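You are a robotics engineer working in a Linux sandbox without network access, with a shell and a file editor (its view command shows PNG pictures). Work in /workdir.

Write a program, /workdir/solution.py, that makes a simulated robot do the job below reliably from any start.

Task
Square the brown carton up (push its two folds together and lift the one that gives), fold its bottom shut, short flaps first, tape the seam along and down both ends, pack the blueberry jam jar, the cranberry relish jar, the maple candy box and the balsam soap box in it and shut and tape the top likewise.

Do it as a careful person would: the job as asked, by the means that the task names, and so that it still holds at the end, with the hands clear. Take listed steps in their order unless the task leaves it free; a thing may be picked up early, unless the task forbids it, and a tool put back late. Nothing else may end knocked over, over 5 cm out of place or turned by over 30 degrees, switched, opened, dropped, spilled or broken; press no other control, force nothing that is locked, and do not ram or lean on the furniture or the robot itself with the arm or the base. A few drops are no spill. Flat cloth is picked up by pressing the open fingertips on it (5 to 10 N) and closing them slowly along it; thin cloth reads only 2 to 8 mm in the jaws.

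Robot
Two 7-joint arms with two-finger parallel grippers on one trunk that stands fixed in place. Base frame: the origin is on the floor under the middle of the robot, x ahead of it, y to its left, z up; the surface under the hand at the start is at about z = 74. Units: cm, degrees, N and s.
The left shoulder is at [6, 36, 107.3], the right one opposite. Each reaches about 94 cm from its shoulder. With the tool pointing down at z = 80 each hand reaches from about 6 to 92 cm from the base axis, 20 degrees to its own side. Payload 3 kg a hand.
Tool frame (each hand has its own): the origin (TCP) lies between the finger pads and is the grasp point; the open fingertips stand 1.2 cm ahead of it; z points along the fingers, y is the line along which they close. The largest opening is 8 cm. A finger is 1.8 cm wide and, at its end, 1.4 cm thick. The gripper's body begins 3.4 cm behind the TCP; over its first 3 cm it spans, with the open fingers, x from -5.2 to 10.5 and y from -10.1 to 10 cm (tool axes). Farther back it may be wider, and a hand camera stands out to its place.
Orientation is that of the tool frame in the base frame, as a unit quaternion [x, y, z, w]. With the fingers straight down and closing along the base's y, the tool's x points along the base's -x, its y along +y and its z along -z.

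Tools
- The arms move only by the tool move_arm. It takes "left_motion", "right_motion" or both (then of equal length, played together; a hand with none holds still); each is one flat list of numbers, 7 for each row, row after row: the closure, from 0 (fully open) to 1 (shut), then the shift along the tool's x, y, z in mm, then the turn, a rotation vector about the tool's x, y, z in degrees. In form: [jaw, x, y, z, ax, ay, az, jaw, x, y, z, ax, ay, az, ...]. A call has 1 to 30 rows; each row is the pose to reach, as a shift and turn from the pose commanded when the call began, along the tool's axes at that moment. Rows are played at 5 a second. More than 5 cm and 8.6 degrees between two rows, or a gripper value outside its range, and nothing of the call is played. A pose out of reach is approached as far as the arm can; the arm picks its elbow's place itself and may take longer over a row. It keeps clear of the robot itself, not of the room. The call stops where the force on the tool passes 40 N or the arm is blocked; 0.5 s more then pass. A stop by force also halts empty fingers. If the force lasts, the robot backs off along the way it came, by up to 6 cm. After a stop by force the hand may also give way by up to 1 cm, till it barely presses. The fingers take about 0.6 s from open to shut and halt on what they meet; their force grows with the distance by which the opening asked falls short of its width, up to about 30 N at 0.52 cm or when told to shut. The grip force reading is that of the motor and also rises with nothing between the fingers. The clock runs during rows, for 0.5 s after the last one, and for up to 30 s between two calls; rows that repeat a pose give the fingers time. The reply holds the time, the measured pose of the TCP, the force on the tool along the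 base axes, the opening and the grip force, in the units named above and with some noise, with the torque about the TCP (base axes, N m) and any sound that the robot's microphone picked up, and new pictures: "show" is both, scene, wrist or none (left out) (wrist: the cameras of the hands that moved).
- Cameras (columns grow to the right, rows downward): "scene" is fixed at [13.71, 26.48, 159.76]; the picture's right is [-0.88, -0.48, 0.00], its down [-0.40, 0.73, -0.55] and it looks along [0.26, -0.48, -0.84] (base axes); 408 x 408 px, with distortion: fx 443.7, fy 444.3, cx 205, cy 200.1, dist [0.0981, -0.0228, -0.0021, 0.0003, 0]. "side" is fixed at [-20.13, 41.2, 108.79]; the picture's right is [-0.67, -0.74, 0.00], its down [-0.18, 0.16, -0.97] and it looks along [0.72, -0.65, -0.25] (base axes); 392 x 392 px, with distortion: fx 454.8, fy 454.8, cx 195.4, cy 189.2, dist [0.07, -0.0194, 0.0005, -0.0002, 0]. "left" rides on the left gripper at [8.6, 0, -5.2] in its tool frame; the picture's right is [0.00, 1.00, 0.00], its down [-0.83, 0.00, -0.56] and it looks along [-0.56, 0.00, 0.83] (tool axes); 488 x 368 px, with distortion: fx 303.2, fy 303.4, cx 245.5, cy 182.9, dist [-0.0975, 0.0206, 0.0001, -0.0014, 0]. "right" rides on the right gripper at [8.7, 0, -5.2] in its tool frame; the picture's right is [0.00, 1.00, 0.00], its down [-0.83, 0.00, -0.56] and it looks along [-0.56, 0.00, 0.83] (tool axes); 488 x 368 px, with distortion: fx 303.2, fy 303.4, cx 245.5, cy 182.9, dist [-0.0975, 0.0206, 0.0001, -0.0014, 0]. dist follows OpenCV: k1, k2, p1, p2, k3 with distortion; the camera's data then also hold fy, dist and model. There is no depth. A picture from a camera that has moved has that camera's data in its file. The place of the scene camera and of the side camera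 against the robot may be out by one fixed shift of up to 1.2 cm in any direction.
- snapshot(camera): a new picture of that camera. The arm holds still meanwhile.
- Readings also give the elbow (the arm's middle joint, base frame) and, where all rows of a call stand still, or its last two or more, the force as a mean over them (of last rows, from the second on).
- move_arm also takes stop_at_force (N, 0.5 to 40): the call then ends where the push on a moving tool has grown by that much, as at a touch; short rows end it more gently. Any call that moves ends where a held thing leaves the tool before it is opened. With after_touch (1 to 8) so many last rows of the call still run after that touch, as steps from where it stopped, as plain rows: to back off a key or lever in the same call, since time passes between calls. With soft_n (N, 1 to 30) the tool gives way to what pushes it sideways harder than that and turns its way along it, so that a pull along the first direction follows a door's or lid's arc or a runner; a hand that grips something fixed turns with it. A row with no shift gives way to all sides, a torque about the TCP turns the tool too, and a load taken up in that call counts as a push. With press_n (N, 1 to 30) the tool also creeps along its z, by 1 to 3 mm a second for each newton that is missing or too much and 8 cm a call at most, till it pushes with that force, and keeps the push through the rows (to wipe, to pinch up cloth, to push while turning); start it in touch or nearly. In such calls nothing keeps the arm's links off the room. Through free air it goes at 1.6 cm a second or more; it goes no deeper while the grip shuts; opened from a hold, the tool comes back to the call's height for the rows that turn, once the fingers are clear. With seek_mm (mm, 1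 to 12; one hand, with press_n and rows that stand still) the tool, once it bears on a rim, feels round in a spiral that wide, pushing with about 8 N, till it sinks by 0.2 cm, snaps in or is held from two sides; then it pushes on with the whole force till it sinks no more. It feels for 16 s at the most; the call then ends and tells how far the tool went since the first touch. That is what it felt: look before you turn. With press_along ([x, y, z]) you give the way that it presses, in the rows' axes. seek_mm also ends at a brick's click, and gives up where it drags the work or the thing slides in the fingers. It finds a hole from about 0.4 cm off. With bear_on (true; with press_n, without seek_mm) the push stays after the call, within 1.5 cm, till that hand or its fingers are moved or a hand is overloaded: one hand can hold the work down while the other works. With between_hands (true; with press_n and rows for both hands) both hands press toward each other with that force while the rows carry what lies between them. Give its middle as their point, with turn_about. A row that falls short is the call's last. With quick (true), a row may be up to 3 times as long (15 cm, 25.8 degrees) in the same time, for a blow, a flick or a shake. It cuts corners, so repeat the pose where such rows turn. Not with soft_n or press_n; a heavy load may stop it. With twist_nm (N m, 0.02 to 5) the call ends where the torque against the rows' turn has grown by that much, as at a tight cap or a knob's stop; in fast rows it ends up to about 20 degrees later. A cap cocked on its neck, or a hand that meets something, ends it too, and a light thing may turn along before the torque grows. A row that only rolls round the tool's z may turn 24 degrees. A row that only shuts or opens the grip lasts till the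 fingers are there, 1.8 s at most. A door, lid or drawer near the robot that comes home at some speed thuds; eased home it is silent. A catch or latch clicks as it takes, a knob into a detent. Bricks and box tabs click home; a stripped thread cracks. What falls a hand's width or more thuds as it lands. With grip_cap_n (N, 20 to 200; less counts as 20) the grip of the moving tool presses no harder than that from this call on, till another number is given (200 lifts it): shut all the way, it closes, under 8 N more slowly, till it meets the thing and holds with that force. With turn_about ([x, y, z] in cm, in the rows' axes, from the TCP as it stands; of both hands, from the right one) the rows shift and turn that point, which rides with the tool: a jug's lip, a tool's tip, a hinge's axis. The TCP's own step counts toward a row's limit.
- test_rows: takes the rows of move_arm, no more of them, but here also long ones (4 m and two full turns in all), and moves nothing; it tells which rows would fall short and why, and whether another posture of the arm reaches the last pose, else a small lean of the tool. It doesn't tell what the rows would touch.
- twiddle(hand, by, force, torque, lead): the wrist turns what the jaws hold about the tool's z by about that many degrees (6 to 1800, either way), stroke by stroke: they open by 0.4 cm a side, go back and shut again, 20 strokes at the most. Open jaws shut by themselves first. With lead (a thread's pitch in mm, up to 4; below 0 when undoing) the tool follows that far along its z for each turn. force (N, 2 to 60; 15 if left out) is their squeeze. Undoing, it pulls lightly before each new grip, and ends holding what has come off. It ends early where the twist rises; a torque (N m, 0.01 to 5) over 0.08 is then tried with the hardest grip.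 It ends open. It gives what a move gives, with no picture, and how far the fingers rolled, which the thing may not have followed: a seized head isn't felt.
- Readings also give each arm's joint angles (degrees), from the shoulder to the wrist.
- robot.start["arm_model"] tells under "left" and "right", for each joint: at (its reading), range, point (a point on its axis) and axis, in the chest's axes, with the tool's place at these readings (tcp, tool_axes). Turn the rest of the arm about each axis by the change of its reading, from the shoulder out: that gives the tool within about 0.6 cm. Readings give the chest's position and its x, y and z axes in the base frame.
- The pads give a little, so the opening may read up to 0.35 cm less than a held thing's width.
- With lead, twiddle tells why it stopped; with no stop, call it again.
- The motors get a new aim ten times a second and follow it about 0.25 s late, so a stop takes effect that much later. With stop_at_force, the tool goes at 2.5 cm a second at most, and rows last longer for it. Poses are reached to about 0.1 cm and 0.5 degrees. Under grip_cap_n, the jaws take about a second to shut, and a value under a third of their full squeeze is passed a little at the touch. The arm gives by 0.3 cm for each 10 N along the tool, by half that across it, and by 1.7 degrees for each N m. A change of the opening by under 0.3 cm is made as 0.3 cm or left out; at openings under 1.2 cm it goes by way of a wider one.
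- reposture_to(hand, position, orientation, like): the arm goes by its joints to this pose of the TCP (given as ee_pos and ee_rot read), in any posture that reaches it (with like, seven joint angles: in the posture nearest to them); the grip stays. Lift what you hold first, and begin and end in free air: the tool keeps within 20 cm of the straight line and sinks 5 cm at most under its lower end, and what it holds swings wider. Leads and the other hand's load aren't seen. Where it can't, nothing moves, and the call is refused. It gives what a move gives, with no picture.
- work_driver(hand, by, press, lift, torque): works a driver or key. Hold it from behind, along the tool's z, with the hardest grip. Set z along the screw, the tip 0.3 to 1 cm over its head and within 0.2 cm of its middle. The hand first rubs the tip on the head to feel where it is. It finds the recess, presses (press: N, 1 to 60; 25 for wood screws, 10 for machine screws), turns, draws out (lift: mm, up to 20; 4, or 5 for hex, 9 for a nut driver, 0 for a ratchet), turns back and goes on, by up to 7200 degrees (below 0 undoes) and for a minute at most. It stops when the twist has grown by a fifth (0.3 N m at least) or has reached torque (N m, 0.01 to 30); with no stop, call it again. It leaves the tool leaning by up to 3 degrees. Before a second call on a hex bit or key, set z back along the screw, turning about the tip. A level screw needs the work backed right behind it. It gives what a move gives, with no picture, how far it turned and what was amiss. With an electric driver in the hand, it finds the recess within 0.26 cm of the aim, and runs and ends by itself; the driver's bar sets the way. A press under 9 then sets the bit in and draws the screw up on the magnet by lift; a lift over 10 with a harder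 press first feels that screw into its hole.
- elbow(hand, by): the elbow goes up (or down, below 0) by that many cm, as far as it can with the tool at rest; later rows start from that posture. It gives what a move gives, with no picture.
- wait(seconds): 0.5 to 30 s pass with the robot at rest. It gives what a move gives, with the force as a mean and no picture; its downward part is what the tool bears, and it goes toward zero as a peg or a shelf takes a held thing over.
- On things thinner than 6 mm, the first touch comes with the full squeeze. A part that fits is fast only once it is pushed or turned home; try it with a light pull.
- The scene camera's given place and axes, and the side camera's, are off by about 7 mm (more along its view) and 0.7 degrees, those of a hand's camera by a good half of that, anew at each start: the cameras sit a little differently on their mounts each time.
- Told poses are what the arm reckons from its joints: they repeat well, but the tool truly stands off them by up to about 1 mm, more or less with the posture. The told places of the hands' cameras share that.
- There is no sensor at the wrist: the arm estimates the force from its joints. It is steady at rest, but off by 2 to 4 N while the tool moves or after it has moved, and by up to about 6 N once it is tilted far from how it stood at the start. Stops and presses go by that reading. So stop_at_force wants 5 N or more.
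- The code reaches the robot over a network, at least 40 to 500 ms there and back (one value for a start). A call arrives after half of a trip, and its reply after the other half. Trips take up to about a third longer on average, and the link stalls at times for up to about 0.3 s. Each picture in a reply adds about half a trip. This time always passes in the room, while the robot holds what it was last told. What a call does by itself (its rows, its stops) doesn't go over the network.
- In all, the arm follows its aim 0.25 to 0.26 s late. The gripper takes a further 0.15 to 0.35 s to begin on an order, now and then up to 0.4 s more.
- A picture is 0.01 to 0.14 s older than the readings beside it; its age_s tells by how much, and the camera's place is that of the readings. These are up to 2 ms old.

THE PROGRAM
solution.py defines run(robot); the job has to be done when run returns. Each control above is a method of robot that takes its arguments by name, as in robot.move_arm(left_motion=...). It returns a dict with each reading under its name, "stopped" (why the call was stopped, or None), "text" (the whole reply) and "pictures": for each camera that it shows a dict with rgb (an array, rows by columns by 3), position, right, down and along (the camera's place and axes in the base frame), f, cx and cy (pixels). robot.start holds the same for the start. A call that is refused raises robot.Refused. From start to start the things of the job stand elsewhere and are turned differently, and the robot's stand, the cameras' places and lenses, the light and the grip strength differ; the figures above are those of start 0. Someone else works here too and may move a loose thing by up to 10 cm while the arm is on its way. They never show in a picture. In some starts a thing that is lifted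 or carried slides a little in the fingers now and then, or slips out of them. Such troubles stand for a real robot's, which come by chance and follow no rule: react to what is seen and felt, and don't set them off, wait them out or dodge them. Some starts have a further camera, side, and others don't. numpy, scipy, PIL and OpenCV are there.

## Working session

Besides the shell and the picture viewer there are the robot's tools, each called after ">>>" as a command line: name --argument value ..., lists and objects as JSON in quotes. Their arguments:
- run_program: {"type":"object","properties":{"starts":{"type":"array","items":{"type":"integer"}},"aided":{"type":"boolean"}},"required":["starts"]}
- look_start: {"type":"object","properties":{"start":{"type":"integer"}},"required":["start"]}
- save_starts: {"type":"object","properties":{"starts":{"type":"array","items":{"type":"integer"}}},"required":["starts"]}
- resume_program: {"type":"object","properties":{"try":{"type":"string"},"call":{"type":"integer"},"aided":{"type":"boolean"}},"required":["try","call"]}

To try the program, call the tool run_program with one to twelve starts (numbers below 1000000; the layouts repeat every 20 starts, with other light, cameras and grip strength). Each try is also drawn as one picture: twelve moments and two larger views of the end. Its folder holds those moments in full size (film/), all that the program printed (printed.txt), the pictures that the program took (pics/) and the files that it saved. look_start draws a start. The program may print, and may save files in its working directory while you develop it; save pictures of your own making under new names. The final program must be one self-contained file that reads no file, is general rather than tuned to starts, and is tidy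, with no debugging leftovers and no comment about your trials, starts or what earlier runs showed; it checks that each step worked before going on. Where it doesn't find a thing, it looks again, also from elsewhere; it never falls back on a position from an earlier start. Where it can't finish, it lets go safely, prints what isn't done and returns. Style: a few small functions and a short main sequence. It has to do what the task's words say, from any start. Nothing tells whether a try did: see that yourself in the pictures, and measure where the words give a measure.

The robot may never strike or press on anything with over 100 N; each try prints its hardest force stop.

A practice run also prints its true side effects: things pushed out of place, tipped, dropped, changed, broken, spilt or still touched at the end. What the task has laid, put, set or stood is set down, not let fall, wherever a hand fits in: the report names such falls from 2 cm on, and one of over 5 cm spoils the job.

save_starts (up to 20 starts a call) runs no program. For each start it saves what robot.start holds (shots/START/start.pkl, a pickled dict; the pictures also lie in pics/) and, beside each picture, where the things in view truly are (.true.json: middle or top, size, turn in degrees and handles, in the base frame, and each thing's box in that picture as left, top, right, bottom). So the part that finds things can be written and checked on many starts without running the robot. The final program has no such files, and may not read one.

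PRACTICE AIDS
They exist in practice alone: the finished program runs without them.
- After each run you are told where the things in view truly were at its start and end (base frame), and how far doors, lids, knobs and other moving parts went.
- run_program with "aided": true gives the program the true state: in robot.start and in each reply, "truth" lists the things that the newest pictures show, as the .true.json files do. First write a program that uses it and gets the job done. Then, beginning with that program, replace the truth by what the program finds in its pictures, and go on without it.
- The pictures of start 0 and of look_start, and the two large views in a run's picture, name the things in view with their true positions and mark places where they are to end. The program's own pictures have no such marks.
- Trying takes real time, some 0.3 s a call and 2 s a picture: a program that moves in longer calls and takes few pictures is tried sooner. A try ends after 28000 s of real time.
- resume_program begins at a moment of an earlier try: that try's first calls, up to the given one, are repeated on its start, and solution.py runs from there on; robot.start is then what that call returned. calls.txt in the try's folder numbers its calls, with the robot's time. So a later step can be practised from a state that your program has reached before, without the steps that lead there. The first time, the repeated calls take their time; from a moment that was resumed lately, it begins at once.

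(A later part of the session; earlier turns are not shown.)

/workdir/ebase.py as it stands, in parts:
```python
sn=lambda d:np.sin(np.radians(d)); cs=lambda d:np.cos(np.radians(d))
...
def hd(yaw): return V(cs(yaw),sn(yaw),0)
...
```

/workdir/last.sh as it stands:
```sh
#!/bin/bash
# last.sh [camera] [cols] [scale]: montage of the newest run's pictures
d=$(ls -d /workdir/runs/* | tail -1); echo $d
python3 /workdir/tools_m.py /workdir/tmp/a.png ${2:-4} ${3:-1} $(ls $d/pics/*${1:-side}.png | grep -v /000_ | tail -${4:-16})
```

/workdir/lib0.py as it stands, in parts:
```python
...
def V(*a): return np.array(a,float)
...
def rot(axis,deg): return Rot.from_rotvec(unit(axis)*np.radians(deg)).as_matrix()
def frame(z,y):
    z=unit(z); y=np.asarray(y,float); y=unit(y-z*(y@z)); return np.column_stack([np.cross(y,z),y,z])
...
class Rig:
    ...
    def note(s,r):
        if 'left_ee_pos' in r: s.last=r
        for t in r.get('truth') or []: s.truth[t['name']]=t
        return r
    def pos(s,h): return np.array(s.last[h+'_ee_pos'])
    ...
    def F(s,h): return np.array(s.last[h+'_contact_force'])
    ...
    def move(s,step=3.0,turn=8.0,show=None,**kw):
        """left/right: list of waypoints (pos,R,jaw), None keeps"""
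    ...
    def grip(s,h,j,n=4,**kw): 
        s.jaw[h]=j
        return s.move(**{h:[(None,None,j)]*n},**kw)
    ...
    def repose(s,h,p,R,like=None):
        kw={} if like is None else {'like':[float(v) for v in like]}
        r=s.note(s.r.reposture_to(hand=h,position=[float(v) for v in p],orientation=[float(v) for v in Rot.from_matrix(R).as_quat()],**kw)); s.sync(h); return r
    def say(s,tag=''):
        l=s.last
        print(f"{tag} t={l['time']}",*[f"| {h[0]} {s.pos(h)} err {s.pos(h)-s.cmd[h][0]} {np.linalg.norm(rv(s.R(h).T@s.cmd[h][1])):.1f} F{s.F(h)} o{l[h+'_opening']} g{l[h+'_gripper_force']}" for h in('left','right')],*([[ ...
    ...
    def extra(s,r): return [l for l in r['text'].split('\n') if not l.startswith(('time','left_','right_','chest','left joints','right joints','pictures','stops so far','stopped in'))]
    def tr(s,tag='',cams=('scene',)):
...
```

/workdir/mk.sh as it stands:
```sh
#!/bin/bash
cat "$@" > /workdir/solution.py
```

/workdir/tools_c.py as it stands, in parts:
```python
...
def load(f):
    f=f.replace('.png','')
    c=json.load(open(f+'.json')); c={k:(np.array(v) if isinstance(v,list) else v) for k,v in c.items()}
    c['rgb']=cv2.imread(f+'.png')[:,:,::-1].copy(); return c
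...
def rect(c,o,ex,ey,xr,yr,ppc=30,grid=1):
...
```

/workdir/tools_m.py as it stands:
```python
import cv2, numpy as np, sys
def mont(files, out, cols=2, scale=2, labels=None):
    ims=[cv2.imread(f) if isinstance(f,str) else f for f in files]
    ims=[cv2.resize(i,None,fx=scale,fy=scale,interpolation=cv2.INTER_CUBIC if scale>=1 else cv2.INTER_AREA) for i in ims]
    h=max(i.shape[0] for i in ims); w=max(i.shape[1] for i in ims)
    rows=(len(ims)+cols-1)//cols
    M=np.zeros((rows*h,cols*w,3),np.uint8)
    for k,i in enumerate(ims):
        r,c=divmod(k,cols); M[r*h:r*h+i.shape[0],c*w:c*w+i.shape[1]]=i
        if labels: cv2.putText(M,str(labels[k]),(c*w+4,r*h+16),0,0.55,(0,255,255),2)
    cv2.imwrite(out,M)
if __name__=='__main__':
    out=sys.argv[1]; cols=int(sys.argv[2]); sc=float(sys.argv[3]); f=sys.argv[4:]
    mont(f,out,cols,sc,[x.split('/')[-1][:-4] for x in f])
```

View /workdir/tmp/a.png

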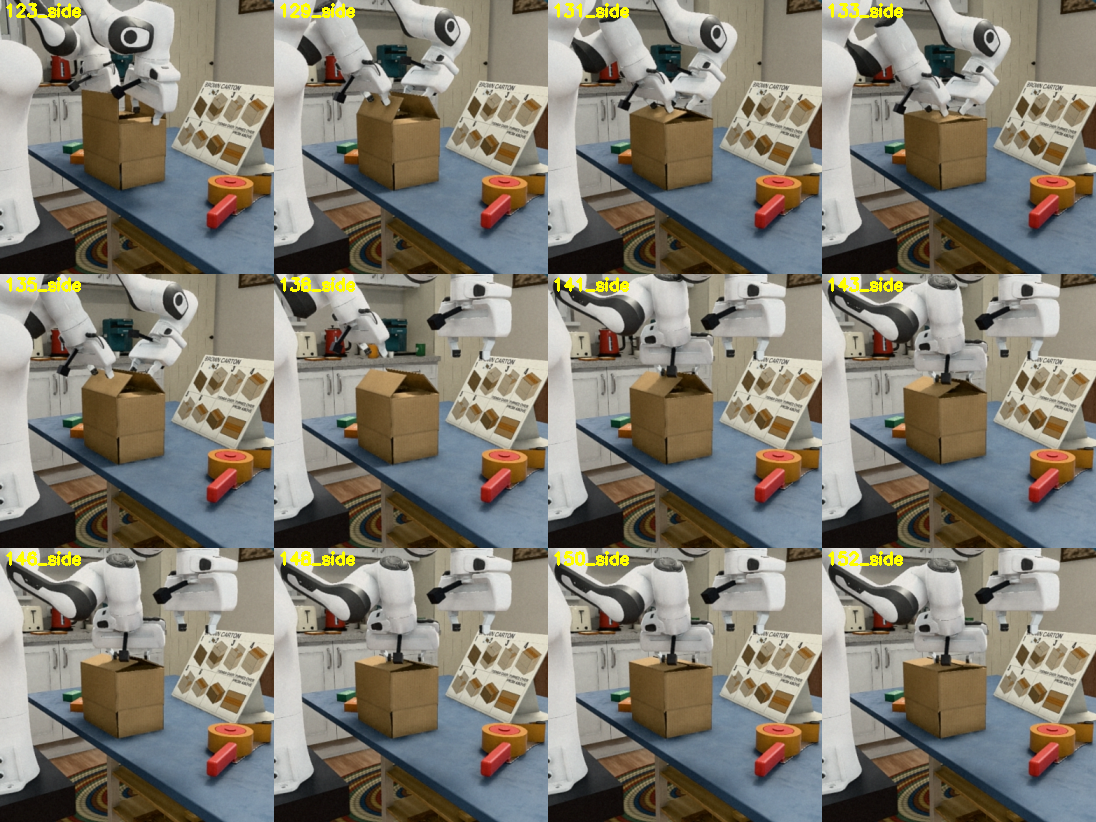

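```bash
cd /workdir
tail -2 runs/023_start14/calls.txt; python3 -c "
import json
T=json.load(open('runs/023_start14/truth.json'))
for k in T:
    if 'gun' in k or 'leaf' in k or 'tape' in k: print(T[k])"; cat runs/023_start14/printed.txt | grep TEXT | cut -c1-600; python3 tools_m.py tmp/a.png 2 1.3 $(ls runs/023_start14/pics/*right.png | tail -1) $(ls runs/023_start14/pics/*scene.png | tail -1)
```

```text
121 206.5 s snapshot
122 206.9 s snapshot
TEXT ['left hand out of reach, approached as far as the arm can: row 7 (row 7: the arm would meet the other arm; short by 1.3 cm and 8.0 degrees)']
```

View /workdir/tmp/a.png

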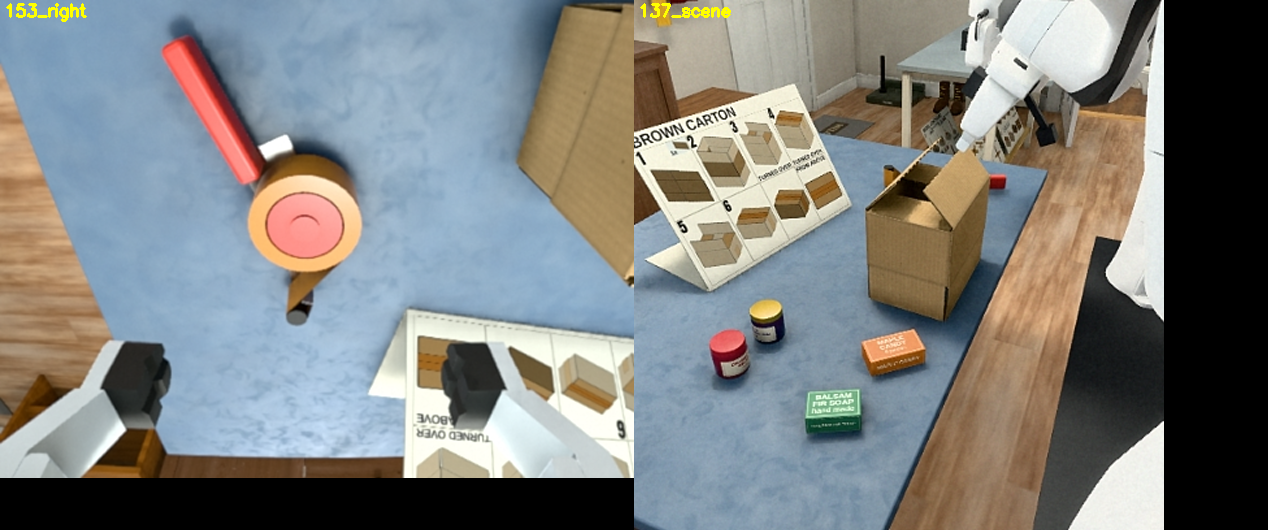

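```bash
cd /workdir && python3 -c "
import json;print(list(json.load(open('runs/023_start14/truth.json'))))
from tools_c import *
c=load('runs/023_start14/pics/153_right.png')
im=rect(c,(0,0,79.4),(1,0,0),(0,1,0),(30,68),(-68,-46),30,2)
cv2.imwrite('tmp/a.png',im)"; ls runs/002_start5/pics runs/003_start18/pics | head -60
```

```text
['brown carton', 'blueberry jam jar', 'brown carton inside', 'cranberry relish jar', 'maple candy box', 'balsam soap box', 'brown carton right bottom flap', 'brown carton back bottom flap', 'brown carton front bottom flap', 'brown carton right wall', 'brown carton back wall', 'brown carton left bottom flap', 'brown carton left wall', 'brown carton right top flap', 'brown carton back top flap', 'brown carton front top flap']
runs/002_start5/pics:
000_left.json
000_left.png
000_right.json
000_right.png
000_scene.json
000_scene.png
000_side.json
000_side.png

runs/003_start18/pics:
000_left.json
000_left.png
000_right.json
000_right.png
000_scene.json
000_scene.png
000_side.json
000_side.png
001_right.json
001_right.png
002_right.json
002_right.png
003_right.json
003_right.png
005_right.json
005_right.png
006_right.json
006_right.png
008_right.json
008_right.png
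009_right.json
009_right.png
011_right.json
011_right.png
012_right.json
012_right.png
014_right.json
014_right.png
016_right.json
016_right.png
017_right.json
017_right.png
```

View /workdir/tmp/a.png

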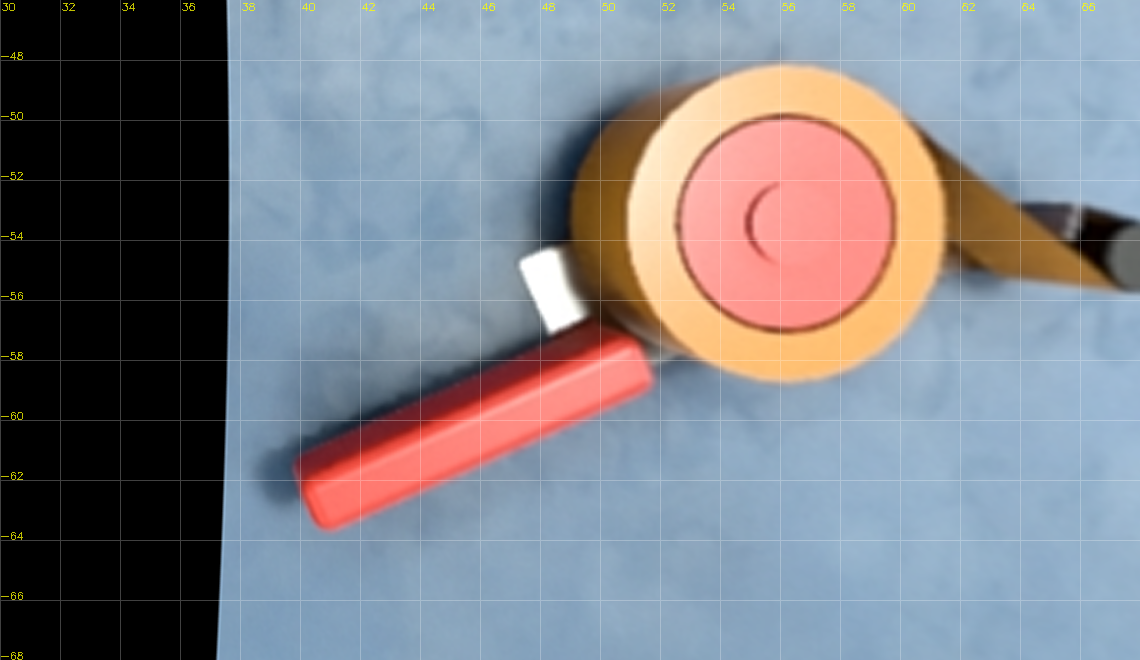

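```bash
cd /workdir && python3 tools_m.py tmp/a.png 3 0.85 $(ls runs/003_start18/pics/0*_right.png | tail -9)
```

```text
(no output)
```

View /workdir/tmp/a.png

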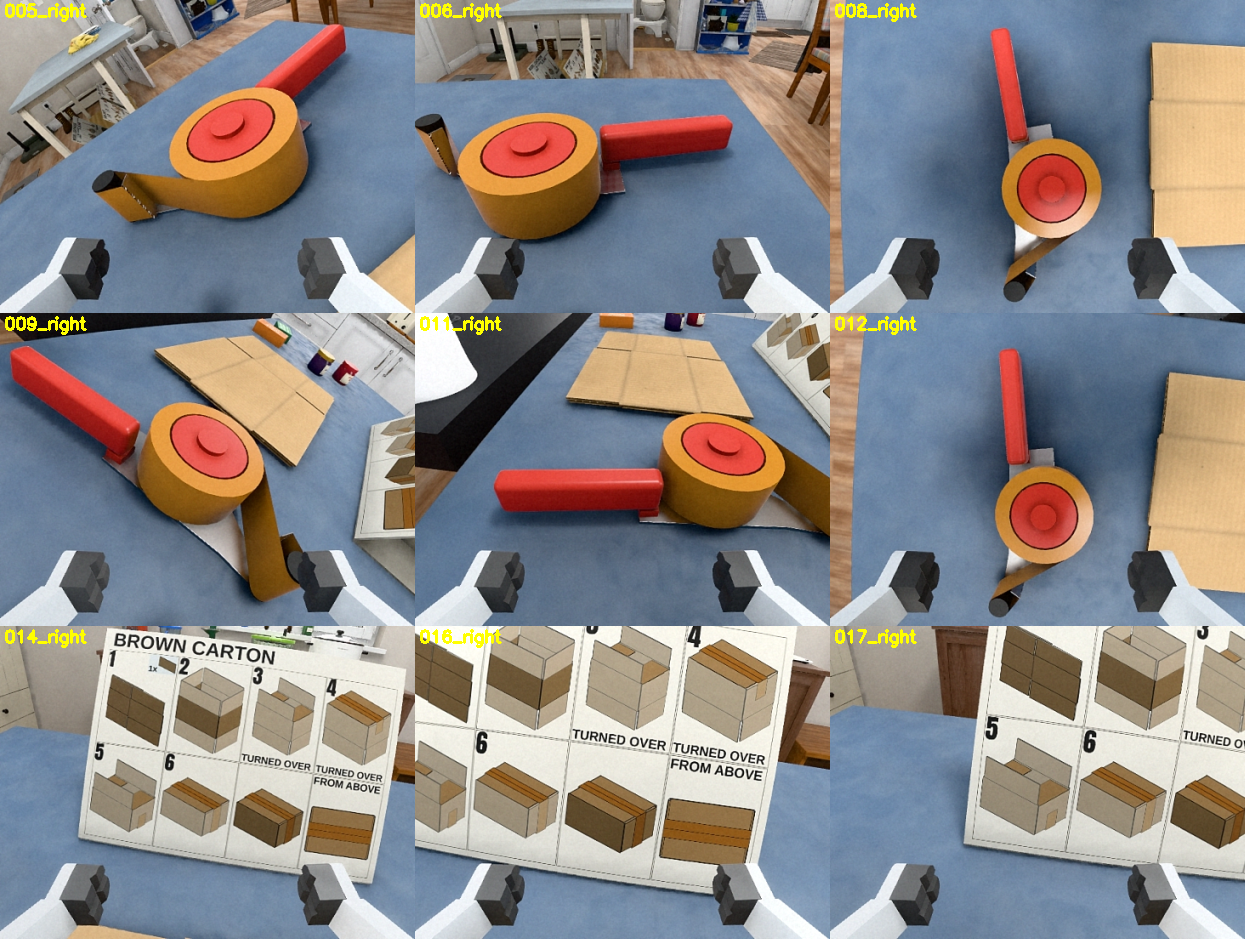

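```bash
cd /workdir && cat > eb2.py <<'EOF'
class Box:
    def __init__(s,c,yaw,zt): s.c=V(c[0],c[1],0); s.yaw=yaw; s.u=hd(yaw); s.t=np.cross(Z,s.u); s.zt=zt
    def at(s,a,b,z): return s.c+s.u*a+s.t*b+Z*(s.zt+z)
def chk(g,r,tag=''):
    g.say(tag); assert not r['stopped']
def short_pose(b,h,al,gap=0,lean=12):
    n=-SG[h]*b.u; r=5 if al<75 else 3.6
    R=frame(-Z*cs(lean)+n*sn(lean),-b.u); s=np.sign(R[:,1]@n)
    p=b.at(SG[h]*11,0,-0.35)+r*(Z*cs(al)+n*sn(al))+(0.35+gap)*(Z*sn(al)-n*cs(al))
    return (p-R@V(0,s*(5.4 if al<90-lean else 4),1.2),R,0)
def fold_short(g,b):
    P=lambda h,a,gap=0:short_pose(b,h,a,gap)
    g.move(**{h:[(P(h,0,1.5)[0]+Z*6,*P(h,0)[1:]),P(h,0,1.5)] for h in H})
    chk(g,g.move(**{h:[P(h,a) for a in(0,15,30,45,60,77,79,90,105,120,135,150,160,168,168)] for h in H},step=1),'short')
    g.move(**{h:[P(h,a) for a in(150,130,110,90,79)]+[(P(h,79)[0]+Z*12+SG[h]*b.u*4,)] for h in H},step=1.5)
def long_pose(b,h,al,gap=0):
    n=-SG[h]*b.t; lean={'left':30,'right':40}[h]; r=5.5 if al<60 else 4.5
    R=frame(-Z*cs(lean)+n*sn(lean),-b.u); s=np.sign(R[:,0]@n)
    p=b.at(0,SG[h]*7.5,0)+r*(Z*cs(al)+n*sn(al))+(0.35+gap)*(Z*sn(al)-n*cs(al))
    return (p-R@V(s*(0.9 if al<90-lean else -0.9),0,1.2),R,0)
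def fold_long(g,b):
    P=lambda h,a,gap=0:long_pose(b,h,a,gap)
    g.move(**{h:[(b.at(SG[h]*13,SG[h]*14,15),P(h,0)[1],0),(P(h,0,1.5)[0]+Z*7,),P(h,0,1.5)] for h in H})
    chk(g,g.move(**{h:[P(h,a) for a in(0,12,24,35,48,61,75,85,96,96)] for h in H},step=0.8),'long')
    g.move(**{h:[P(h,a) for a in(75,61,48,35)]+[(P(h,35)[0]+Z*6+SG[h]*b.t*2,)] for h in H},step=1.5)
def hold_pose(b,z,yaw=45,lean=35,s=4.5,v=0):
    f=rot(Z,yaw)@b.t; R=frame(-Z*cs(lean)+f*sn(lean),np.cross(Z,f))
    return (b.at(s,v,0.35+z)-R@V(0.9,0,1.2),R,0)
def gun_pose(b,s,z,ph,v=0):
    xg=-(cs(ph)*b.u+sn(ph)*Z); yg=cs(ph)*Z-sn(ph)*b.u; zg=np.cross(xg,yg)
    return (b.at(s,v,0.35+z)-18.65*xg+3.35*yg-0.3*zg,frame(-zg,yg),1)
EOF
cat > e13.py <<'EOF'
def run(robot):
    g=Rig(robot); g.tr('',('side','scene')); T=g.truth
    fl={h:T[f'brown carton {h} bottom flap'] for h in H}
    ax=V(*fl['left']['axis']); n=np.cross(ax,Z)
    P={h:V(*fl[h]['pivot'][:2],98.3) for h in H}
    R=frame(-Z,-n)
    g.move(left=[(g.pos('left')+Z*6,None,0.6)]); g.repose('left',P['left']+Z*8,R,[17,12,5,104,-1,64,22])
    g.move(left=[(P['left']+Z*6,R,0.6),(P['left'],R,0.6)],right=[(P['right']+Z*6,R,0.6),(P['right'],R,0.6)],step=2)
    g.move(left=[(None,None,1)]*5,right=[(None,None,1)]*5)
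    def at(c,yaw,th,z):
        u=hd(yaw); w=rot(Z,th)@u; return {h:(V(*c,z)+u*SG[h]*11+np.cross(Z,w)*-SG[h]*0.17,frame(-Z,np.cross(Z,w)),1) for h in H}
    W=[at((45,-20),-90,90,98.8),at((46,-20),-102,95,98.8),at((47,-20),-114,100,98.8),at((48,-20),-125,103,98.8),at((48,-20),-125,90,98.8),at((48,-20),-125,90,98.3)]
    chk(g,g.move(**{h:[w[h] for w in W] for h in H},step=1.5,turn=5))
    g.move(left=[(None,None,0.6)]*4,right=[(None,None,0.6)]*4)
    g.move(**{h:[(g.cmd[h][0]+Z*4,)] for h in H}); g.tr('up',('side',))
    b=Box((48,-20),-125,92.65)
    fold_short(g,b); g.tr('short',('side',)); fold_long(g,b); g.tr('long',('side',))
    gc=V(53.19,-55.7,76.7); gx=hd(23.3); gy=np.cross(Z,gx); grip=gc-4.5*gx-1.8*gy; R=frame(-Z,gy)
    g.move(right=[(b.at(20,20,15),),(grip+Z*22,R,0.4)])
    chk(g,g.move(left=[hold_pose(b,8),hold_pose(b,5)]))
    chk(g,g.move(left=[hold_pose(b,-0.8)],step=0.8)); g.tr('hold',('side',))
    chk(g,g.move(right=[(grip+Z*5,),(grip,)],step=2)); g.grip('right',1,6); g.say()
    chk(g,g.move(right=[(grip+Z*2,),(grip+Z*15,)],step=1.5)); r=g.note(robot.wait(seconds=1)); g.say(r['right_wrist_torque']); g.tr('lift',('side','right'))
    p=gun_pose(b,-16,6,90)
    chk(g,g.move(right=[(grip+Z*36,),(b.at(5,16,28),p[1]),p],step=2.5,turn=6)); r=g.note(robot.wait(seconds=1)); g.say(r['right_wrist_torque']); g.tr('up',('side','scene','right'))
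EOF
./mk.sh lib0.py ebase.py eb2.py e13.py
```

```text
(no output)
```

>>> resume_program --try "runs/019_start14" --call 33 --aided true

```text
start 14: the program ran to its end; ended at 139 s after 34 calls; force stops 0; side effects: gift carton back bottom is still touched; gift carton front bottom is still touched; gift gun is still touched; picture: runs/024_start14/film.png
truly, at the start (base frame, cm): brown carton middle [47.6, -17.6, 74.2], turned -94.0 degrees; blueberry jam jar middle [63.4, 6.1, 76.8], turned 159.0 degrees; brown carton inside top [42.7, -17.3, 81.8], turned -94.0 degrees; cranberry relish jar middle [64.2, 14.7, 76.8], turned -90.0 degrees; maple candy box middle [42.0, 3.3, 75.5], turned -137.0 degrees; balsam soap box middle [44.9, 17.2, 75.5], turned -153.0 degrees; brown carton back wall middle [46.5, -32.6, 75.1], turned to 178.0 degrees (shut 90.0, open 0.0); brown carton back bottom flap middle [37.1, -31.9, 75.1], turned to 0.0 degrees (shut 90.0, open 0.0); brown carton right wall middle [46.2, -36.1, 74.4], turned to 2.0 degrees (shut 90.0, open 0.0); brown carton back top flap middle [55.8, -33.3, 75.1], turned to 0.0 degrees (shut 90.0, open 0.0); brown carton right bottom flap middle [37.2, -35.4, 74.4], turned to -0.0 degrees (shut 90.0, open 0.0); brown carton left wall middle [47.9, -14.1, 74.8], turned to 2.0 degrees (shut 90.0, open 0.0); brown carton front bottom flap middle [38.3, -16.9, 74.2], turned to 0.0 degrees (shut 90.0, open 0.0); brown carton left bottom flap middle [38.9, -13.4, 74.8], turned to 0.0 degrees (shut 90.0, open 0.0); brown carton right top flap middle [55.2, -36.8, 74.4], turned to -0.0 degrees (shut 90.0, open 0.0); brown carton front top flap middle [57.0, -18.3, 74.2], turned to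 0.0 degrees (shut 90.0, open 0.0)
truly, at the end (base frame, cm): brown carton middle [41.2, -15.0, 87.1], turned -125.0 degrees; blueberry jam jar middle [63.4, 6.1, 76.8], turned 159.0 degrees; brown carton inside top [47.5, -19.3, 92.1], turned -125.0 degrees; cranberry relish jar middle [64.2, 14.7, 76.8], turned -90.0 degrees; maple candy box middle [42.0, 3.3, 75.5], turned -137.0 degrees; balsam soap box middle [44.9, 17.2, 75.5], turned -153.0 degrees; brown carton right bottom flap middle [43.2, -25.6, 92.3], turned to 90.0 degrees (shut 90.0, open 0.0); brown carton back bottom flap middle [50.5, -21.8, 92.7], turned to 90.3 degrees (shut 90.0, open 0.0); brown carton front bottom flap middle [44.3, -17.1, 92.7], turned to 90.3 degrees (shut 90.0, open 0.0); red tape gun middle [58.7, -1.8, 113.0], turned 145.0 degrees; brown carton right wall middle [41.0, -28.7, 87.1], turned to 88.7 degrees (shut 90.0, open 0.0); brown carton back wall middle [53.6, -24.0, 87.1], turned to 91.3 degrees (shut 90.0, open 0.0); brown carton left bottom flap middle [51.5, -13.4, 92.3], turned to 90.0 degrees (shut 90.0, open 0.0); brown carton left wall middle [53.8, -10.3, 87.1], turned to 88.7 degrees (shut 90.0, open 0.0); brown carton right top flap middle [41.0, -28.7, 78.1], turned to -0.0 degrees (shut 90.0, open 0.0); brown carton back top flap middle [53.6, -24.0, 77.8], turned to -0.6 degrees (shut 90.0, open 0.0)
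truly, parts that move: brown carton back wall turns from 90 (shut) to 0 (open) degrees: 178 at the start, 90.3 to 178 on the way, 91.3 at the end; brown carton back bottom flap turns from 90 (shut) to 0 (open) degrees: 0 at the start, 0 to 90.3 on the way, 90.3 at the end; brown carton right wall turns from 90 (shut) to 0 (open) degrees: 2 at the start, 2 to 89.7 on the way, 88.7 at the end; brown carton back top flap turns from 90 (shut) to 0 (open) degrees: 0 at the start, -0.7 to 0.4 on the way, -0.6 at the end; brown carton right bottom flap turns from 90 (shut) to 0 (open) degrees: -0 at the start, -0.1 to 159.5 on the way, 90 at the end; brown carton left wall turns from 90 (shut) to 0 (open) degrees: 2 at the start, 2 to 89.7 on the way, 88.7 at the end; brown carton front bottom flap turns from 90 (shut) to 0 (open) degrees: 0 at the start, 0 to 90.3 on the way, 90.3 at the end; brown carton left bottom flap turns from 90 (shut) to 0 (open) degrees: 0 at the start, -0.1 to 158.4 on the way, 90 at the end
 bawa=91 frbo=46 frto=2 lebo=88 lewa=89 ribo=88 rito=-0 riwa=89 ([41.4, -15.2, 87.1], -125.0, 90) ([47.7, -19.6, 92.1], -125.0)
 t=112.4 | l [ 45.41 -23.63  99.43] err [-0.06  0.05 -0.07] 0.3 F[ 0.4 -0.3  0. ] o8.01 g0.0 | r [ 49.7  -59.18  98.72] err [-0.07 -0.05  0.02] 0.4 F[-0.4 -1.8 -0.9] o4.8 g0.0 [41, 32, 27, 92, -57, 62, 103] [-8, -3, -20, 135, -2, 48, -50]
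 t=114.8 | l [ 45.51 -23.73  94.37] err [ 0.04 -0.05  0.67] 0.5 F[ 0.  -1.  12.5] o7.92 g0.1 | r [ 49.68 -59.15  98.74] err [-0.09 -0.02  0.04] 0.4 F[-0.4 -1.7 -0.8] o4.8 g0.0 [42, 36, 25, 93, -60, 58, 108] [-8, -3, -20, 135, -2, 48, -50]
hold babo=90 bato=-1 bawa=91 frbo=90 frto=5 lebo=90 lewa=89 ribo=90 rito=-0 riwa=89 ([41.2, -15.0, 87.1], -125.0, 90) ([47.5, -19.3, 92.1], -125.0)
 t=118.3 | l [ 45.51 -23.74  94.37] err [ 0.04 -0.06  0.67] 0.5 F[ 0.2 -0.8 12.9] o7.92 g0.2 | r [ 49.72 -59.08  76.71] err [-0.05  0.05  0.01] 0.3 F[ 1.4 -1.3 -0.7] o4.8 g0.0 [42, 36, 25, 93, -60, 58, 108] [-12, 28, -13, 136, 19, 18, -64]
 t=120.7 | l [ 45.51 -23.74  94.37] err [ 0.04 -0.06  0.67] 0.5 F[ 0.3 -1.4 12.6] o7.92 g0.2 | r [ 49.64 -59.09  76.7 ] err [-0.13  0.04  0.  ] 0.4 F[ 1.7 -2.5 -1.1] o2.2 g25.6 [42, 36, 25, 93, -60, 58, 108] [-12, 28, -13, 136, 19, 18, -65]
 t=123.7 | l [ 45.52 -23.74  94.37] err [ 0.05 -0.06  0.67] 0.5 F[ 0.8 -1.4 12.2] o7.92 g0.0 | r [ 49.67 -59.17  91.68] err [-0.1  -0.04 -0.02] 0.4 F[-0.4 -3.5 -6.5] o2.2 g24.8 [42, 36, 25, 93, -60, 58, 108] [-6, 5, -22, 138, 3, 37, -53]
[0.09, 0.21, -0.12] t=125.4 | l [ 45.52 -23.74  94.37] err [ 0.05 -0.06  0.67] 0.5 F[ 0.4 -1.1 12.6] o7.92 g0.1 | r [ 49.66 -59.18  91.66] err [-0.11 -0.05 -0.04] 0.4 F[-0.4 -3.6 -6.5] o2.2 g25.5 [42, 36, 25, 93, -60, 58, 108] [-6, 5, -22, 138, 3, 37, -53]
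lift babo=90 bato=-1 bawa=91 frbo=90 lebo=90 lewa=89 ribo=90 rito=-0 riwa=89 ([41.2, -15.0, 87.1], -125.0, 90) ([47.5, -19.3, 92.1], -125.0)
 t=136.1 | l [ 45.51 -23.74  94.37] err [ 0.04 -0.06  0.67] 0.5 F[ 0.3 -2.6 12.8] o7.94 g0.1 | r [ 58.79  -3.96 117.61] err [-0.06  0.02 -0.04] 0.2 F[-0.8 -1.3 -6.7] o2.2 g24.7 [43, 36, 25, 93, -60, 58, 108] [7, 43, 8, 66, 70, 128, 67]
[0.03, 0.3, -0.31] t=137.9 | l [ 45.51 -23.74  94.37] err [ 0.04 -0.06  0.67] 0.5 F[ 0.2 -2.1 12.7] o7.94 g0.0 | r [ 58.78  -3.95 117.64] err [-0.07  0.03 -0.01] 0.1 F[-1.3 -1.1 -6.9] o2.2 g25.0 [43, 36, 25, 93, -60, 58, 108] [7, 43, 8, 66, 70, 128, 67]
up babo=90 bato=-1 bawa=91 frbo=90 lebo=90 lewa=89 ribo=90 rito=-0 riwa=89 ([41.2, -15.0, 87.1], -125.0, 90) ([47.5, -19.3, 92.1], -125.0)
```

```bash
cd /workdir && grep -v ' t=' runs/024_start14/printed.txt | cut -c1-200 | head -8; ./last.sh "" 4 0.7 8
```

```text
 babo=0 bato=0 bawa=106 frbo=0 lebo=-0 leto=0 lewa=74 ribo=-0 rito=-0 riwa=74 ([38.2, -19.4, 87.1], -85.0, 90) ([45.9, -18.8, 92.1], -85.0)
up babo=0 bawa=90 frbo=0 frto=0 lebo=0 leto=0 lewa=90 ribo=-0 rito=-0 riwa=90 ([41.7, -15.6, 87.1], -125.0, 90) ([48.0, -20.0, 92.1], -125.0)
short babo=0 bato=0 bawa=91 frbo=0 lebo=84 leto=0 lewa=89 ribo=84 rito=-0 riwa=89 ([41.7, -15.4, 87.1], -125.0, 90) ([48.0, -19.8, 92.1], -125.0)
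long babo=46 bato=-0 bawa=91 frbo=46 frto=2 lebo=88 lewa=89 ribo=88 rito=-0 riwa=89 ([41.4, -15.2, 87.1], -125.0, 90) ([47.7, -19.6, 92.1], -125.0)
hold babo=90 bato=-1 bawa=91 frbo=90 frto=5 lebo=90 lewa=89 ribo=90 rito=-0 riwa=89 ([41.2, -15.0, 87.1], -125.0, 90) ([47.5, -19.3, 92.1], -125.0)
lift babo=90 bato=-1 bawa=91 frbo=90 lebo=90 lewa=89 ribo=90 rito=-0 riwa=89 ([41.2, -15.0, 87.1], -125.0, 90) ([47.5, -19.3, 92.1], -125.0)
up babo=90 bato=-1 bawa=91 frbo=90 lebo=90 lewa=89 ribo=90 rito=-0 riwa=89 ([41.2, -15.0, 87.1], -125.0, 90) ([47.5, -19.3, 92.1], -125.0)
/workdir/runs/024_start14
```

View /workdir/tmp/a.png

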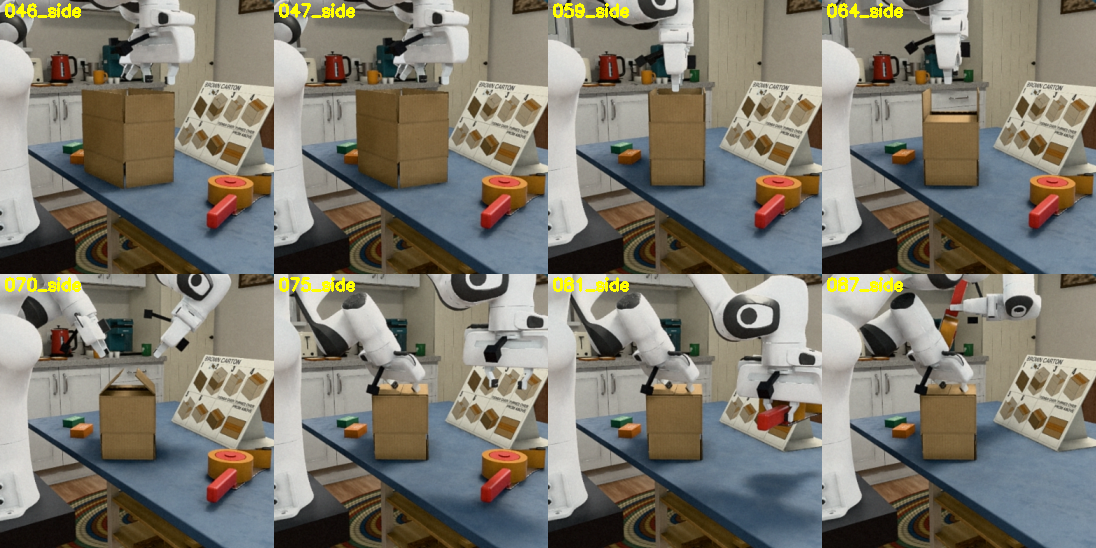

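```bash
cd /workdir && d=runs/024_start14; ls $d/pics | tail -14 | tr '\n' ' '; tail -3 $d/calls.txt; python3 tools_m.py tmp/a.png 2 1.3 $(ls $d/pics/*right.png | tail -2) $(ls $d/pics/*side.png | tail -1) $(ls $d/pics/*scene.png | tail -1)
```

```text
070_side.json 070_side.png 075_side.json 075_side.png 081_side.json 081_side.png 082_right.json 082_right.png 087_side.json 087_side.png 088_scene.json 088_scene.png 089_right.json 089_right.png 65 138.2 s snapshot
66 138.6 s snapshot
67 138.9 s snapshot
```

View /workdir/tmp/a.png

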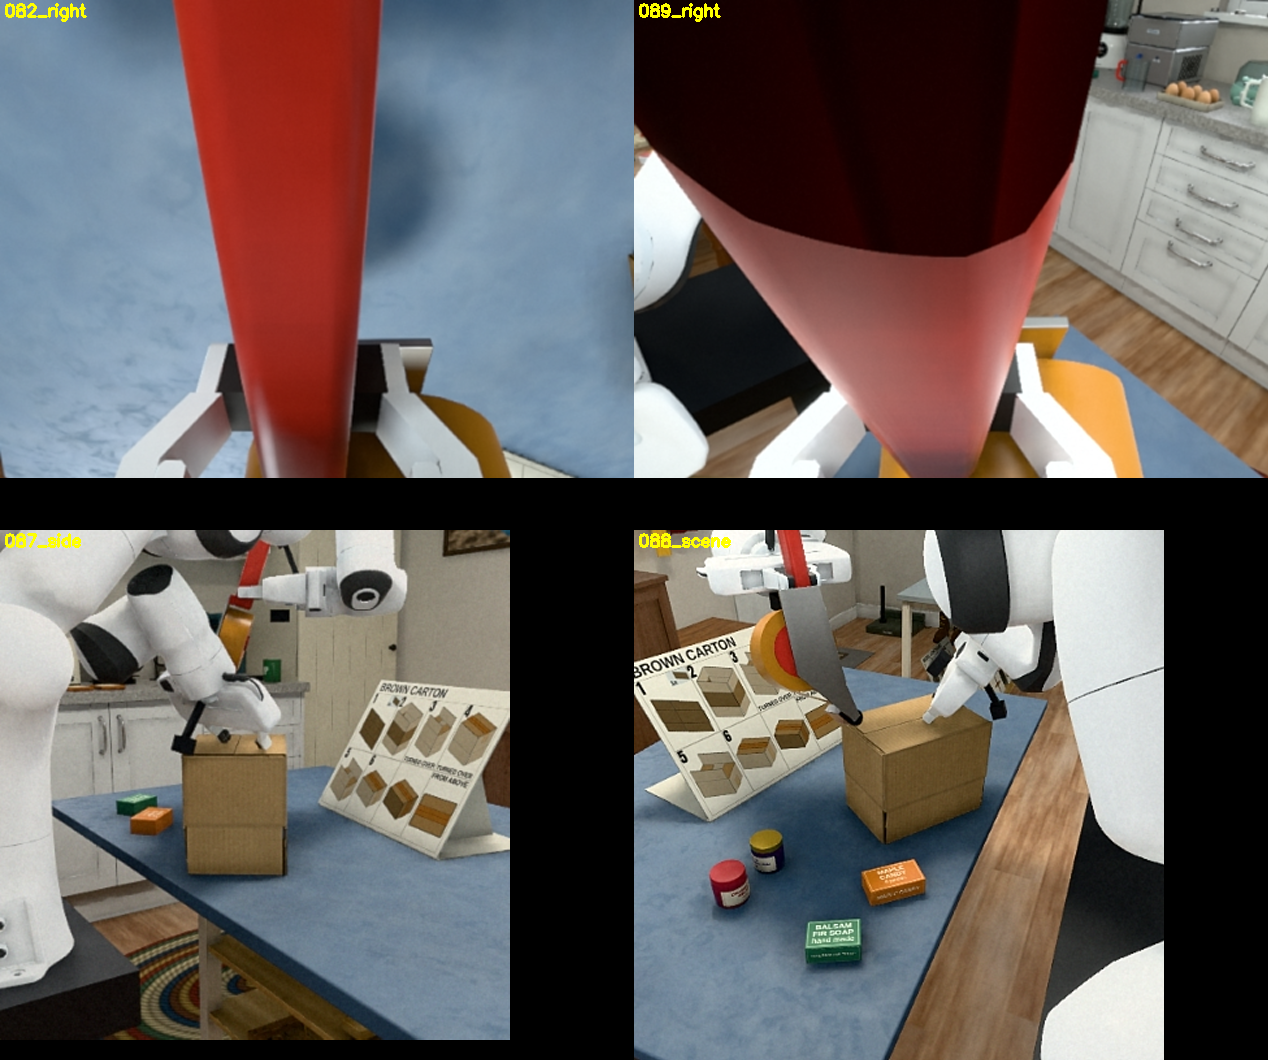

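```bash
cd /workdir
python3 - <<'EOF'
s=open('eb2.py').read()
s=s.replace("frame(-zg,yg),1)","frame(-zg*cs(16)+xg*sn(16),yg),1)")
open('eb2.py','w').write(s)
EOF
cat > e14.py <<'EOF'
def run(robot):
    g=Rig(robot); g.joints=False; b=Box((47.45,-19.45),-125,92.65)
    g.jaw['left']=0
    def go(W,tag,cams=('scene',),**kw):
        r=g.move(right=[gun_pose(b,*w) for w in W],**kw); F=g.F('right'); e=g.pos('right')-g.cmd['right'][0]; T=np.array(r['right_wrist_torque'])
        B=np.array([b.u,b.t,Z]); print(tag,W[-1],'F',B@F,'T',B@T,'e',B@e,'o',r['right_opening'],'FL',B@g.F('left'),g.extra(r))
        if cams: g.tr('   ',cams); t=g.truth.get('red tape gun'); t and print('    gun',B@(V(*t['centre'])-g.pos('right')),{k:v for k,v in t.items() if k not in('name','centre','size')}); print('   ',[ (n,t) for n,t in g.truth.items() if 'tape' in n and 'gun' not in n])
        assert not r['stopped']
    go([(-16,6,90),(-15,-5.5,90)],'pre',('scene','side'),step=2)
    for s in(-13,-12.6,-12.2,-11.8): go([(s,-5.5,90)]*2,'wall',step=0.4,cams=('scene',) if s<-12.9 or s>-12 else ())
    for z in(-4,-2,0): go([(-11.9,z,90)],'up',step=0.5)
    go([(-11.7,0.8,88),(-11,1.0,85),(-10,0.9,82)],'edge',step=0.5)
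    go([(-8,0.8,80)],'top',step=0.5)
    go([(-5,0.8,80)],'top',('scene','side'),step=0.6)
EOF
./mk.sh lib0.py ebase.py eb2.py e14.py
```

```text
(no output)
```

>>> resume_program --try "runs/024_start14" --call 67 --aided true

```text
start 14: the program ran to its end; ended at 163 s after 22 calls; force stops 0; side effects: gift carton back bottom is still touched; gift carton front bottom is still touched; gift gun is still touched; picture: runs/025_start14/film.png
truly, at the start (base frame, cm): brown carton middle [47.6, -17.6, 74.2], turned -94.0 degrees; blueberry jam jar middle [63.4, 6.1, 76.8], turned 159.0 degrees; brown carton inside top [42.7, -17.3, 81.8], turned -94.0 degrees; cranberry relish jar middle [64.2, 14.7, 76.8], turned -90.0 degrees; maple candy box middle [42.0, 3.3, 75.5], turned -137.0 degrees; balsam soap box middle [44.9, 17.2, 75.5], turned -153.0 degrees; brown carton back wall middle [46.5, -32.6, 75.1], turned to 178.0 degrees (shut 90.0, open 0.0); brown carton back bottom flap middle [37.1, -31.9, 75.1], turned to 0.0 degrees (shut 90.0, open 0.0); brown carton right wall middle [46.2, -36.1, 74.4], turned to 2.0 degrees (shut 90.0, open 0.0); brown carton back top flap middle [55.8, -33.3, 75.1], turned to 0.0 degrees (shut 90.0, open 0.0); brown carton right bottom flap middle [37.2, -35.4, 74.4], turned to -0.0 degrees (shut 90.0, open 0.0); brown carton left wall middle [47.9, -14.1, 74.8], turned to 2.0 degrees (shut 90.0, open 0.0); brown carton front bottom flap middle [38.3, -16.9, 74.2], turned to 0.0 degrees (shut 90.0, open 0.0); brown carton left bottom flap middle [38.9, -13.4, 74.8], turned to 0.0 degrees (shut 90.0, open 0.0); brown carton right top flap middle [55.2, -36.8, 74.4], turned to -0.0 degrees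 (shut 90.0, open 0.0); brown carton front top flap middle [57.0, -18.3, 74.2], turned to 0.0 degrees (shut 90.0, open 0.0)
truly, at the end (base frame, cm): brown carton middle [41.1, -15.0, 87.1], turned -125.0 degrees; blueberry jam jar middle [63.4, 6.1, 76.8], turned 159.0 degrees; brown carton inside top [47.4, -19.3, 92.1], turned -125.0 degrees; cranberry relish jar middle [64.2, 14.7, 76.8], turned -90.0 degrees; maple candy box middle [42.0, 3.3, 75.5], turned -137.0 degrees; balsam soap box middle [44.9, 17.2, 75.5], turned -153.0 degrees; brown carton right bottom flap middle [43.2, -25.6, 92.3], turned to 90.1 degrees (shut 90.0, open 0.0); brown carton back bottom flap middle [50.4, -21.8, 92.7], turned to 90.3 degrees (shut 90.0, open 0.0); brown carton front bottom flap middle [44.3, -17.1, 92.7], turned to 90.3 degrees (shut 90.0, open 0.0); red tape gun middle [52.2, -12.4, 109.1], turned 57.0 degrees; brown carton right wall middle [41.0, -28.7, 87.1], turned to 88.6 degrees (shut 90.0, open 0.0); brown carton back wall middle [53.6, -24.0, 87.1], turned to 91.4 degrees (shut 90.0, open 0.0); brown carton left bottom flap middle [51.5, -13.4, 92.3], turned to 90.1 degrees (shut 90.0, open 0.0); brown carton left wall middle [53.7, -10.3, 87.1], turned to 88.6 degrees (shut 90.0, open 0.0); brown carton right top flap middle [41.0, -28.7, 78.1], turned to -0.0 degrees (shut 90.0, open 0.0); brown carton back top flap middle [53.6, -24.0, 77.8], turned to -0.6 degrees (shut 90.0, open 0.0)
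truly, parts that move: brown carton back wall turns from 90 (shut) to 0 (open) degrees: 178 at the start, 90.3 to 178 on the way, 91.4 at the end; brown carton back bottom flap turns from 90 (shut) to 0 (open) degrees: 0 at the start, 0 to 90.3 on the way, 90.3 at the end; brown carton right wall turns from 90 (shut) to 0 (open) degrees: 2 at the start, 2 to 89.7 on the way, 88.6 at the end; brown carton back top flap turns from 90 (shut) to 0 (open) degrees: 0 at the start, -0.7 to 0.4 on the way, -0.6 at the end; brown carton right bottom flap turns from 90 (shut) to 0 (open) degrees: -0 at the start, -0.1 to 159.5 on the way, 90.1 at the end; brown carton left wall turns from 90 (shut) to 0 (open) degrees: 2 at the start, 2 to 89.7 on the way, 88.6 at the end; brown carton front bottom flap turns from 90 (shut) to 0 (open) degrees: 0 at the start, 0 to 90.3 on the way, 90.3 at the end; brown carton left bottom flap turns from 90 (shut) to 0 (open) degrees: 0 at the start, -0.1 to 158.4 on the way, 90.1 at the end
3, 92.1], -125.0)
    gun [-1.9  -0.05 -4.79] {'yaw': 109.0, 'tilt': 92, 'foot_top_z': [85.8, 117.0], 'handles': [[56.2, -7.0, 110.7]]}
    []
up (-11.9, -4, 90) F [-2.51 -0.78 -7.7 ] T [-0.35  0.56 -0.35] e [-0.15  0.06 -0.07] o 2.2 FL [ 1.06  0.75 12.4 ] []
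    babo=90 bato=-1 bawa=91 frbo=90 lebo=90 lewa=89 ribo=90 rito=-0 riwa=89 ([41.1, -15.0, 87.1], -125.0, 90) ([47.4, -19.3, 92.1], -125.0)
    gun [-1.81 -0.03 -4.88] {'yaw': 113.0, 'tilt': 92, 'foot_top_z': [87.2, 118.3], 'handles': [[56.3, -6.9, 112.0]]}
    []
up (-11.9, -2, 90) F [-2.32 -0.52 -7.6 ] T [-0.45  0.5  -0.4 ] e [-0.12  0.09  0.  ] o 2.2 FL [ 1.12  0.66 12.7 ] []
    babo=90 bato=-1 bawa=91 frbo=90 lebo=90 lewa=89 ribo=90 rito=-0 riwa=89 ([41.1, -15.0, 87.1], -125.0, 90) ([47.4, -19.3, 92.1], -125.0)
    gun [-1.9   0.03 -4.85] {'yaw': 112.0, 'tilt': 92, 'foot_top_z': [89.2, 120.4], 'handles': [[56.3, -7.0, 114.1]]}
    []
up (-11.9, 0, 90) F [-0.9  -0.63 -6.5 ] T [-0.39  0.48 -0.4 ] e [-0.13  0.07 -0.02] o 2.2 FL [ 1.12  0.66 12.5 ] []
    babo=90 bato=-1 bawa=91 frbo=90 lebo=90 lewa=89 ribo=90 rito=-0 riwa=89 ([41.1, -15.0, 87.1], -125.0, 90) ([47.4, -19.3, 92.1], -125.0)
    gun [-1.83 -0.04 -4.83] {'yaw': 115.0, 'tilt': 92, 'foot_top_z': [91.2, 122.4], 'handles': [[56.3, -7.0, 116.1]]}
    []
TEXT ['heard: rip']
edge (-10, 0.9, 82) F [-3.4  -0.55 -1.  ] T [-0.35  0.87 -0.33] e [-0.19 -0.    0.27] o 2.24 FL [ 1.49  1.53 11.9 ] ['heard: rip']
    babo=90 bato=-1 bawa=91 frbo=90 lebo=90 lewa=89 ribo=90 rito=-0 riwa=89 ([41.1, -15.0, 87.1], -125.0, 90) ([47.4, -19.3, 92.1], -125.0)
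    gun [-2.72 -0.02 -4.5 ] {'yaw': 64.0, 'tilt': 92, 'foot_top_z': [92.2, 125.0], 'handles': [[53.2, -11.3, 117.4]]}
    []
top (-8, 0.8, 80) F [-4.52 -2.43 -0.7 ] T [-0.45  0.96 -0.27] e [-0.19 -0.03  0.23] o 2.44 FL [ 1.39  0.98 12.6 ] []
    babo=90 bato=-1 bawa=91 frbo=90 lebo=90 lewa=89 ribo=90 rito=-0 riwa=89 ([41.1, -15.0, 87.1], -125.0, 90) ([47.4, -19.3, 92.1], -125.0)
    gun [-3.3  -0.   -4.18] {'yaw': 60.0, 'tilt': 91, 'foot_top_z': [92.2, 125.4], 'handles': [[51.3, -13.8, 117.1]]}
    []
TEXT ['heard: rip']
top (-5, 0.8, 80) F [-1.13 -1.52  4.5 ] T [-0.48  0.57 -0.09] e [-0.1   0.03  0.46] o 2.51 FL [ 0.89  0.99 12.6 ] ['heard: rip']
    babo=90 bato=-1 bawa=91 frbo=90 lebo=90 lewa=89 ribo=90 rito=-0 riwa=89 ([41.1, -15.0, 87.1], -125.0, 90) ([47.4, -19.3, 92.1], -125.0)
    gun [-3.34  0.12 -4.11] {'yaw': 57.0, 'tilt': 90, 'foot_top_z': [92.5, 125.6], 'handles': [[49.5, -16.4, 117.2]]}
    []
```

```bash
cd /workdir && grep -v babo runs/025_start14/printed.txt | head -12 | cut -c1-200; python3 - <<'EOF'
import glob,cv2
from tools_m import mont
f=sorted(glob.glob('runs/025_start14/pics/*scene.png'))[1:]
ims=[cv2.imread(x)[20:260,90:300] for x in f][-8:]
mont(ims,'tmp/a.png',4,1.5)
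EOF
```

```text
pre (-15, -5.5, 90) F [ 1.44  0.03 -7.5 ] T [-0.5  -0.14 -0.31] e [-0.09  0.03 -0.03] o 2.2 FL [ 1.41  1.47 12.5 ] []
    gun [-1.79 -0.04 -4.82] {'yaw': 142.0, 'tilt': 92, 'foot_top_z': [85.8, 116.7], 'handles': [[58.0, -4.4, 110.6]]}
    []
wall (-13, -5.5, 90) F [ 0.43  0.43 -8.1 ] T [-0.68 -0.02 -0.15] e [-0.04  0.03 -0.05] o 2.2 FL [ 0.93  0.77 12.7 ] []
    gun [-1.76 -0.05 -4.9 ] {'yaw': 142.0, 'tilt': 92, 'foot_top_z': [85.8, 116.7], 'handles': [[56.9, -6.1, 110.6]]}
    []
wall (-12.6, -5.5, 90) F [ 0.53  0.98 -6.9 ] T [-0.46 -0.06 -0.23] e [-0.07  0.03 -0.01] o 2.2 FL [ 1.06  1.11 12.7 ] []
wall (-12.2, -5.5, 90) F [-1.38 -1.34 -8.1 ] T [-0.35  0.4  -0.29] e [-0.08  0.03 -0.02] o 2.2 FL [ 1.25  1.   12.7 ] []
wall (-11.8, -5.5, 90) F [-1.86 -1.18 -7.5 ] T [-0.54  0.7  -0.47] e [-0.15  0.08  0.04] o 2.2 FL [ 1.31  0.92 12.6 ] []
    gun [-1.9  -0.05 -4.79] {'yaw': 109.0, 'tilt': 92, 'foot_top_z': [85.8, 117.0], 'handles': [[56.2, -7.0, 110.7]]}
    []
up (-11.9, -4, 90) F [-2.51 -0.78 -7.7 ] T [-0.35  0.56 -0.35] e [-0.15  0.06 -0.07] o 2.2 FL [ 1.06  0.75 12.4 ] []
```

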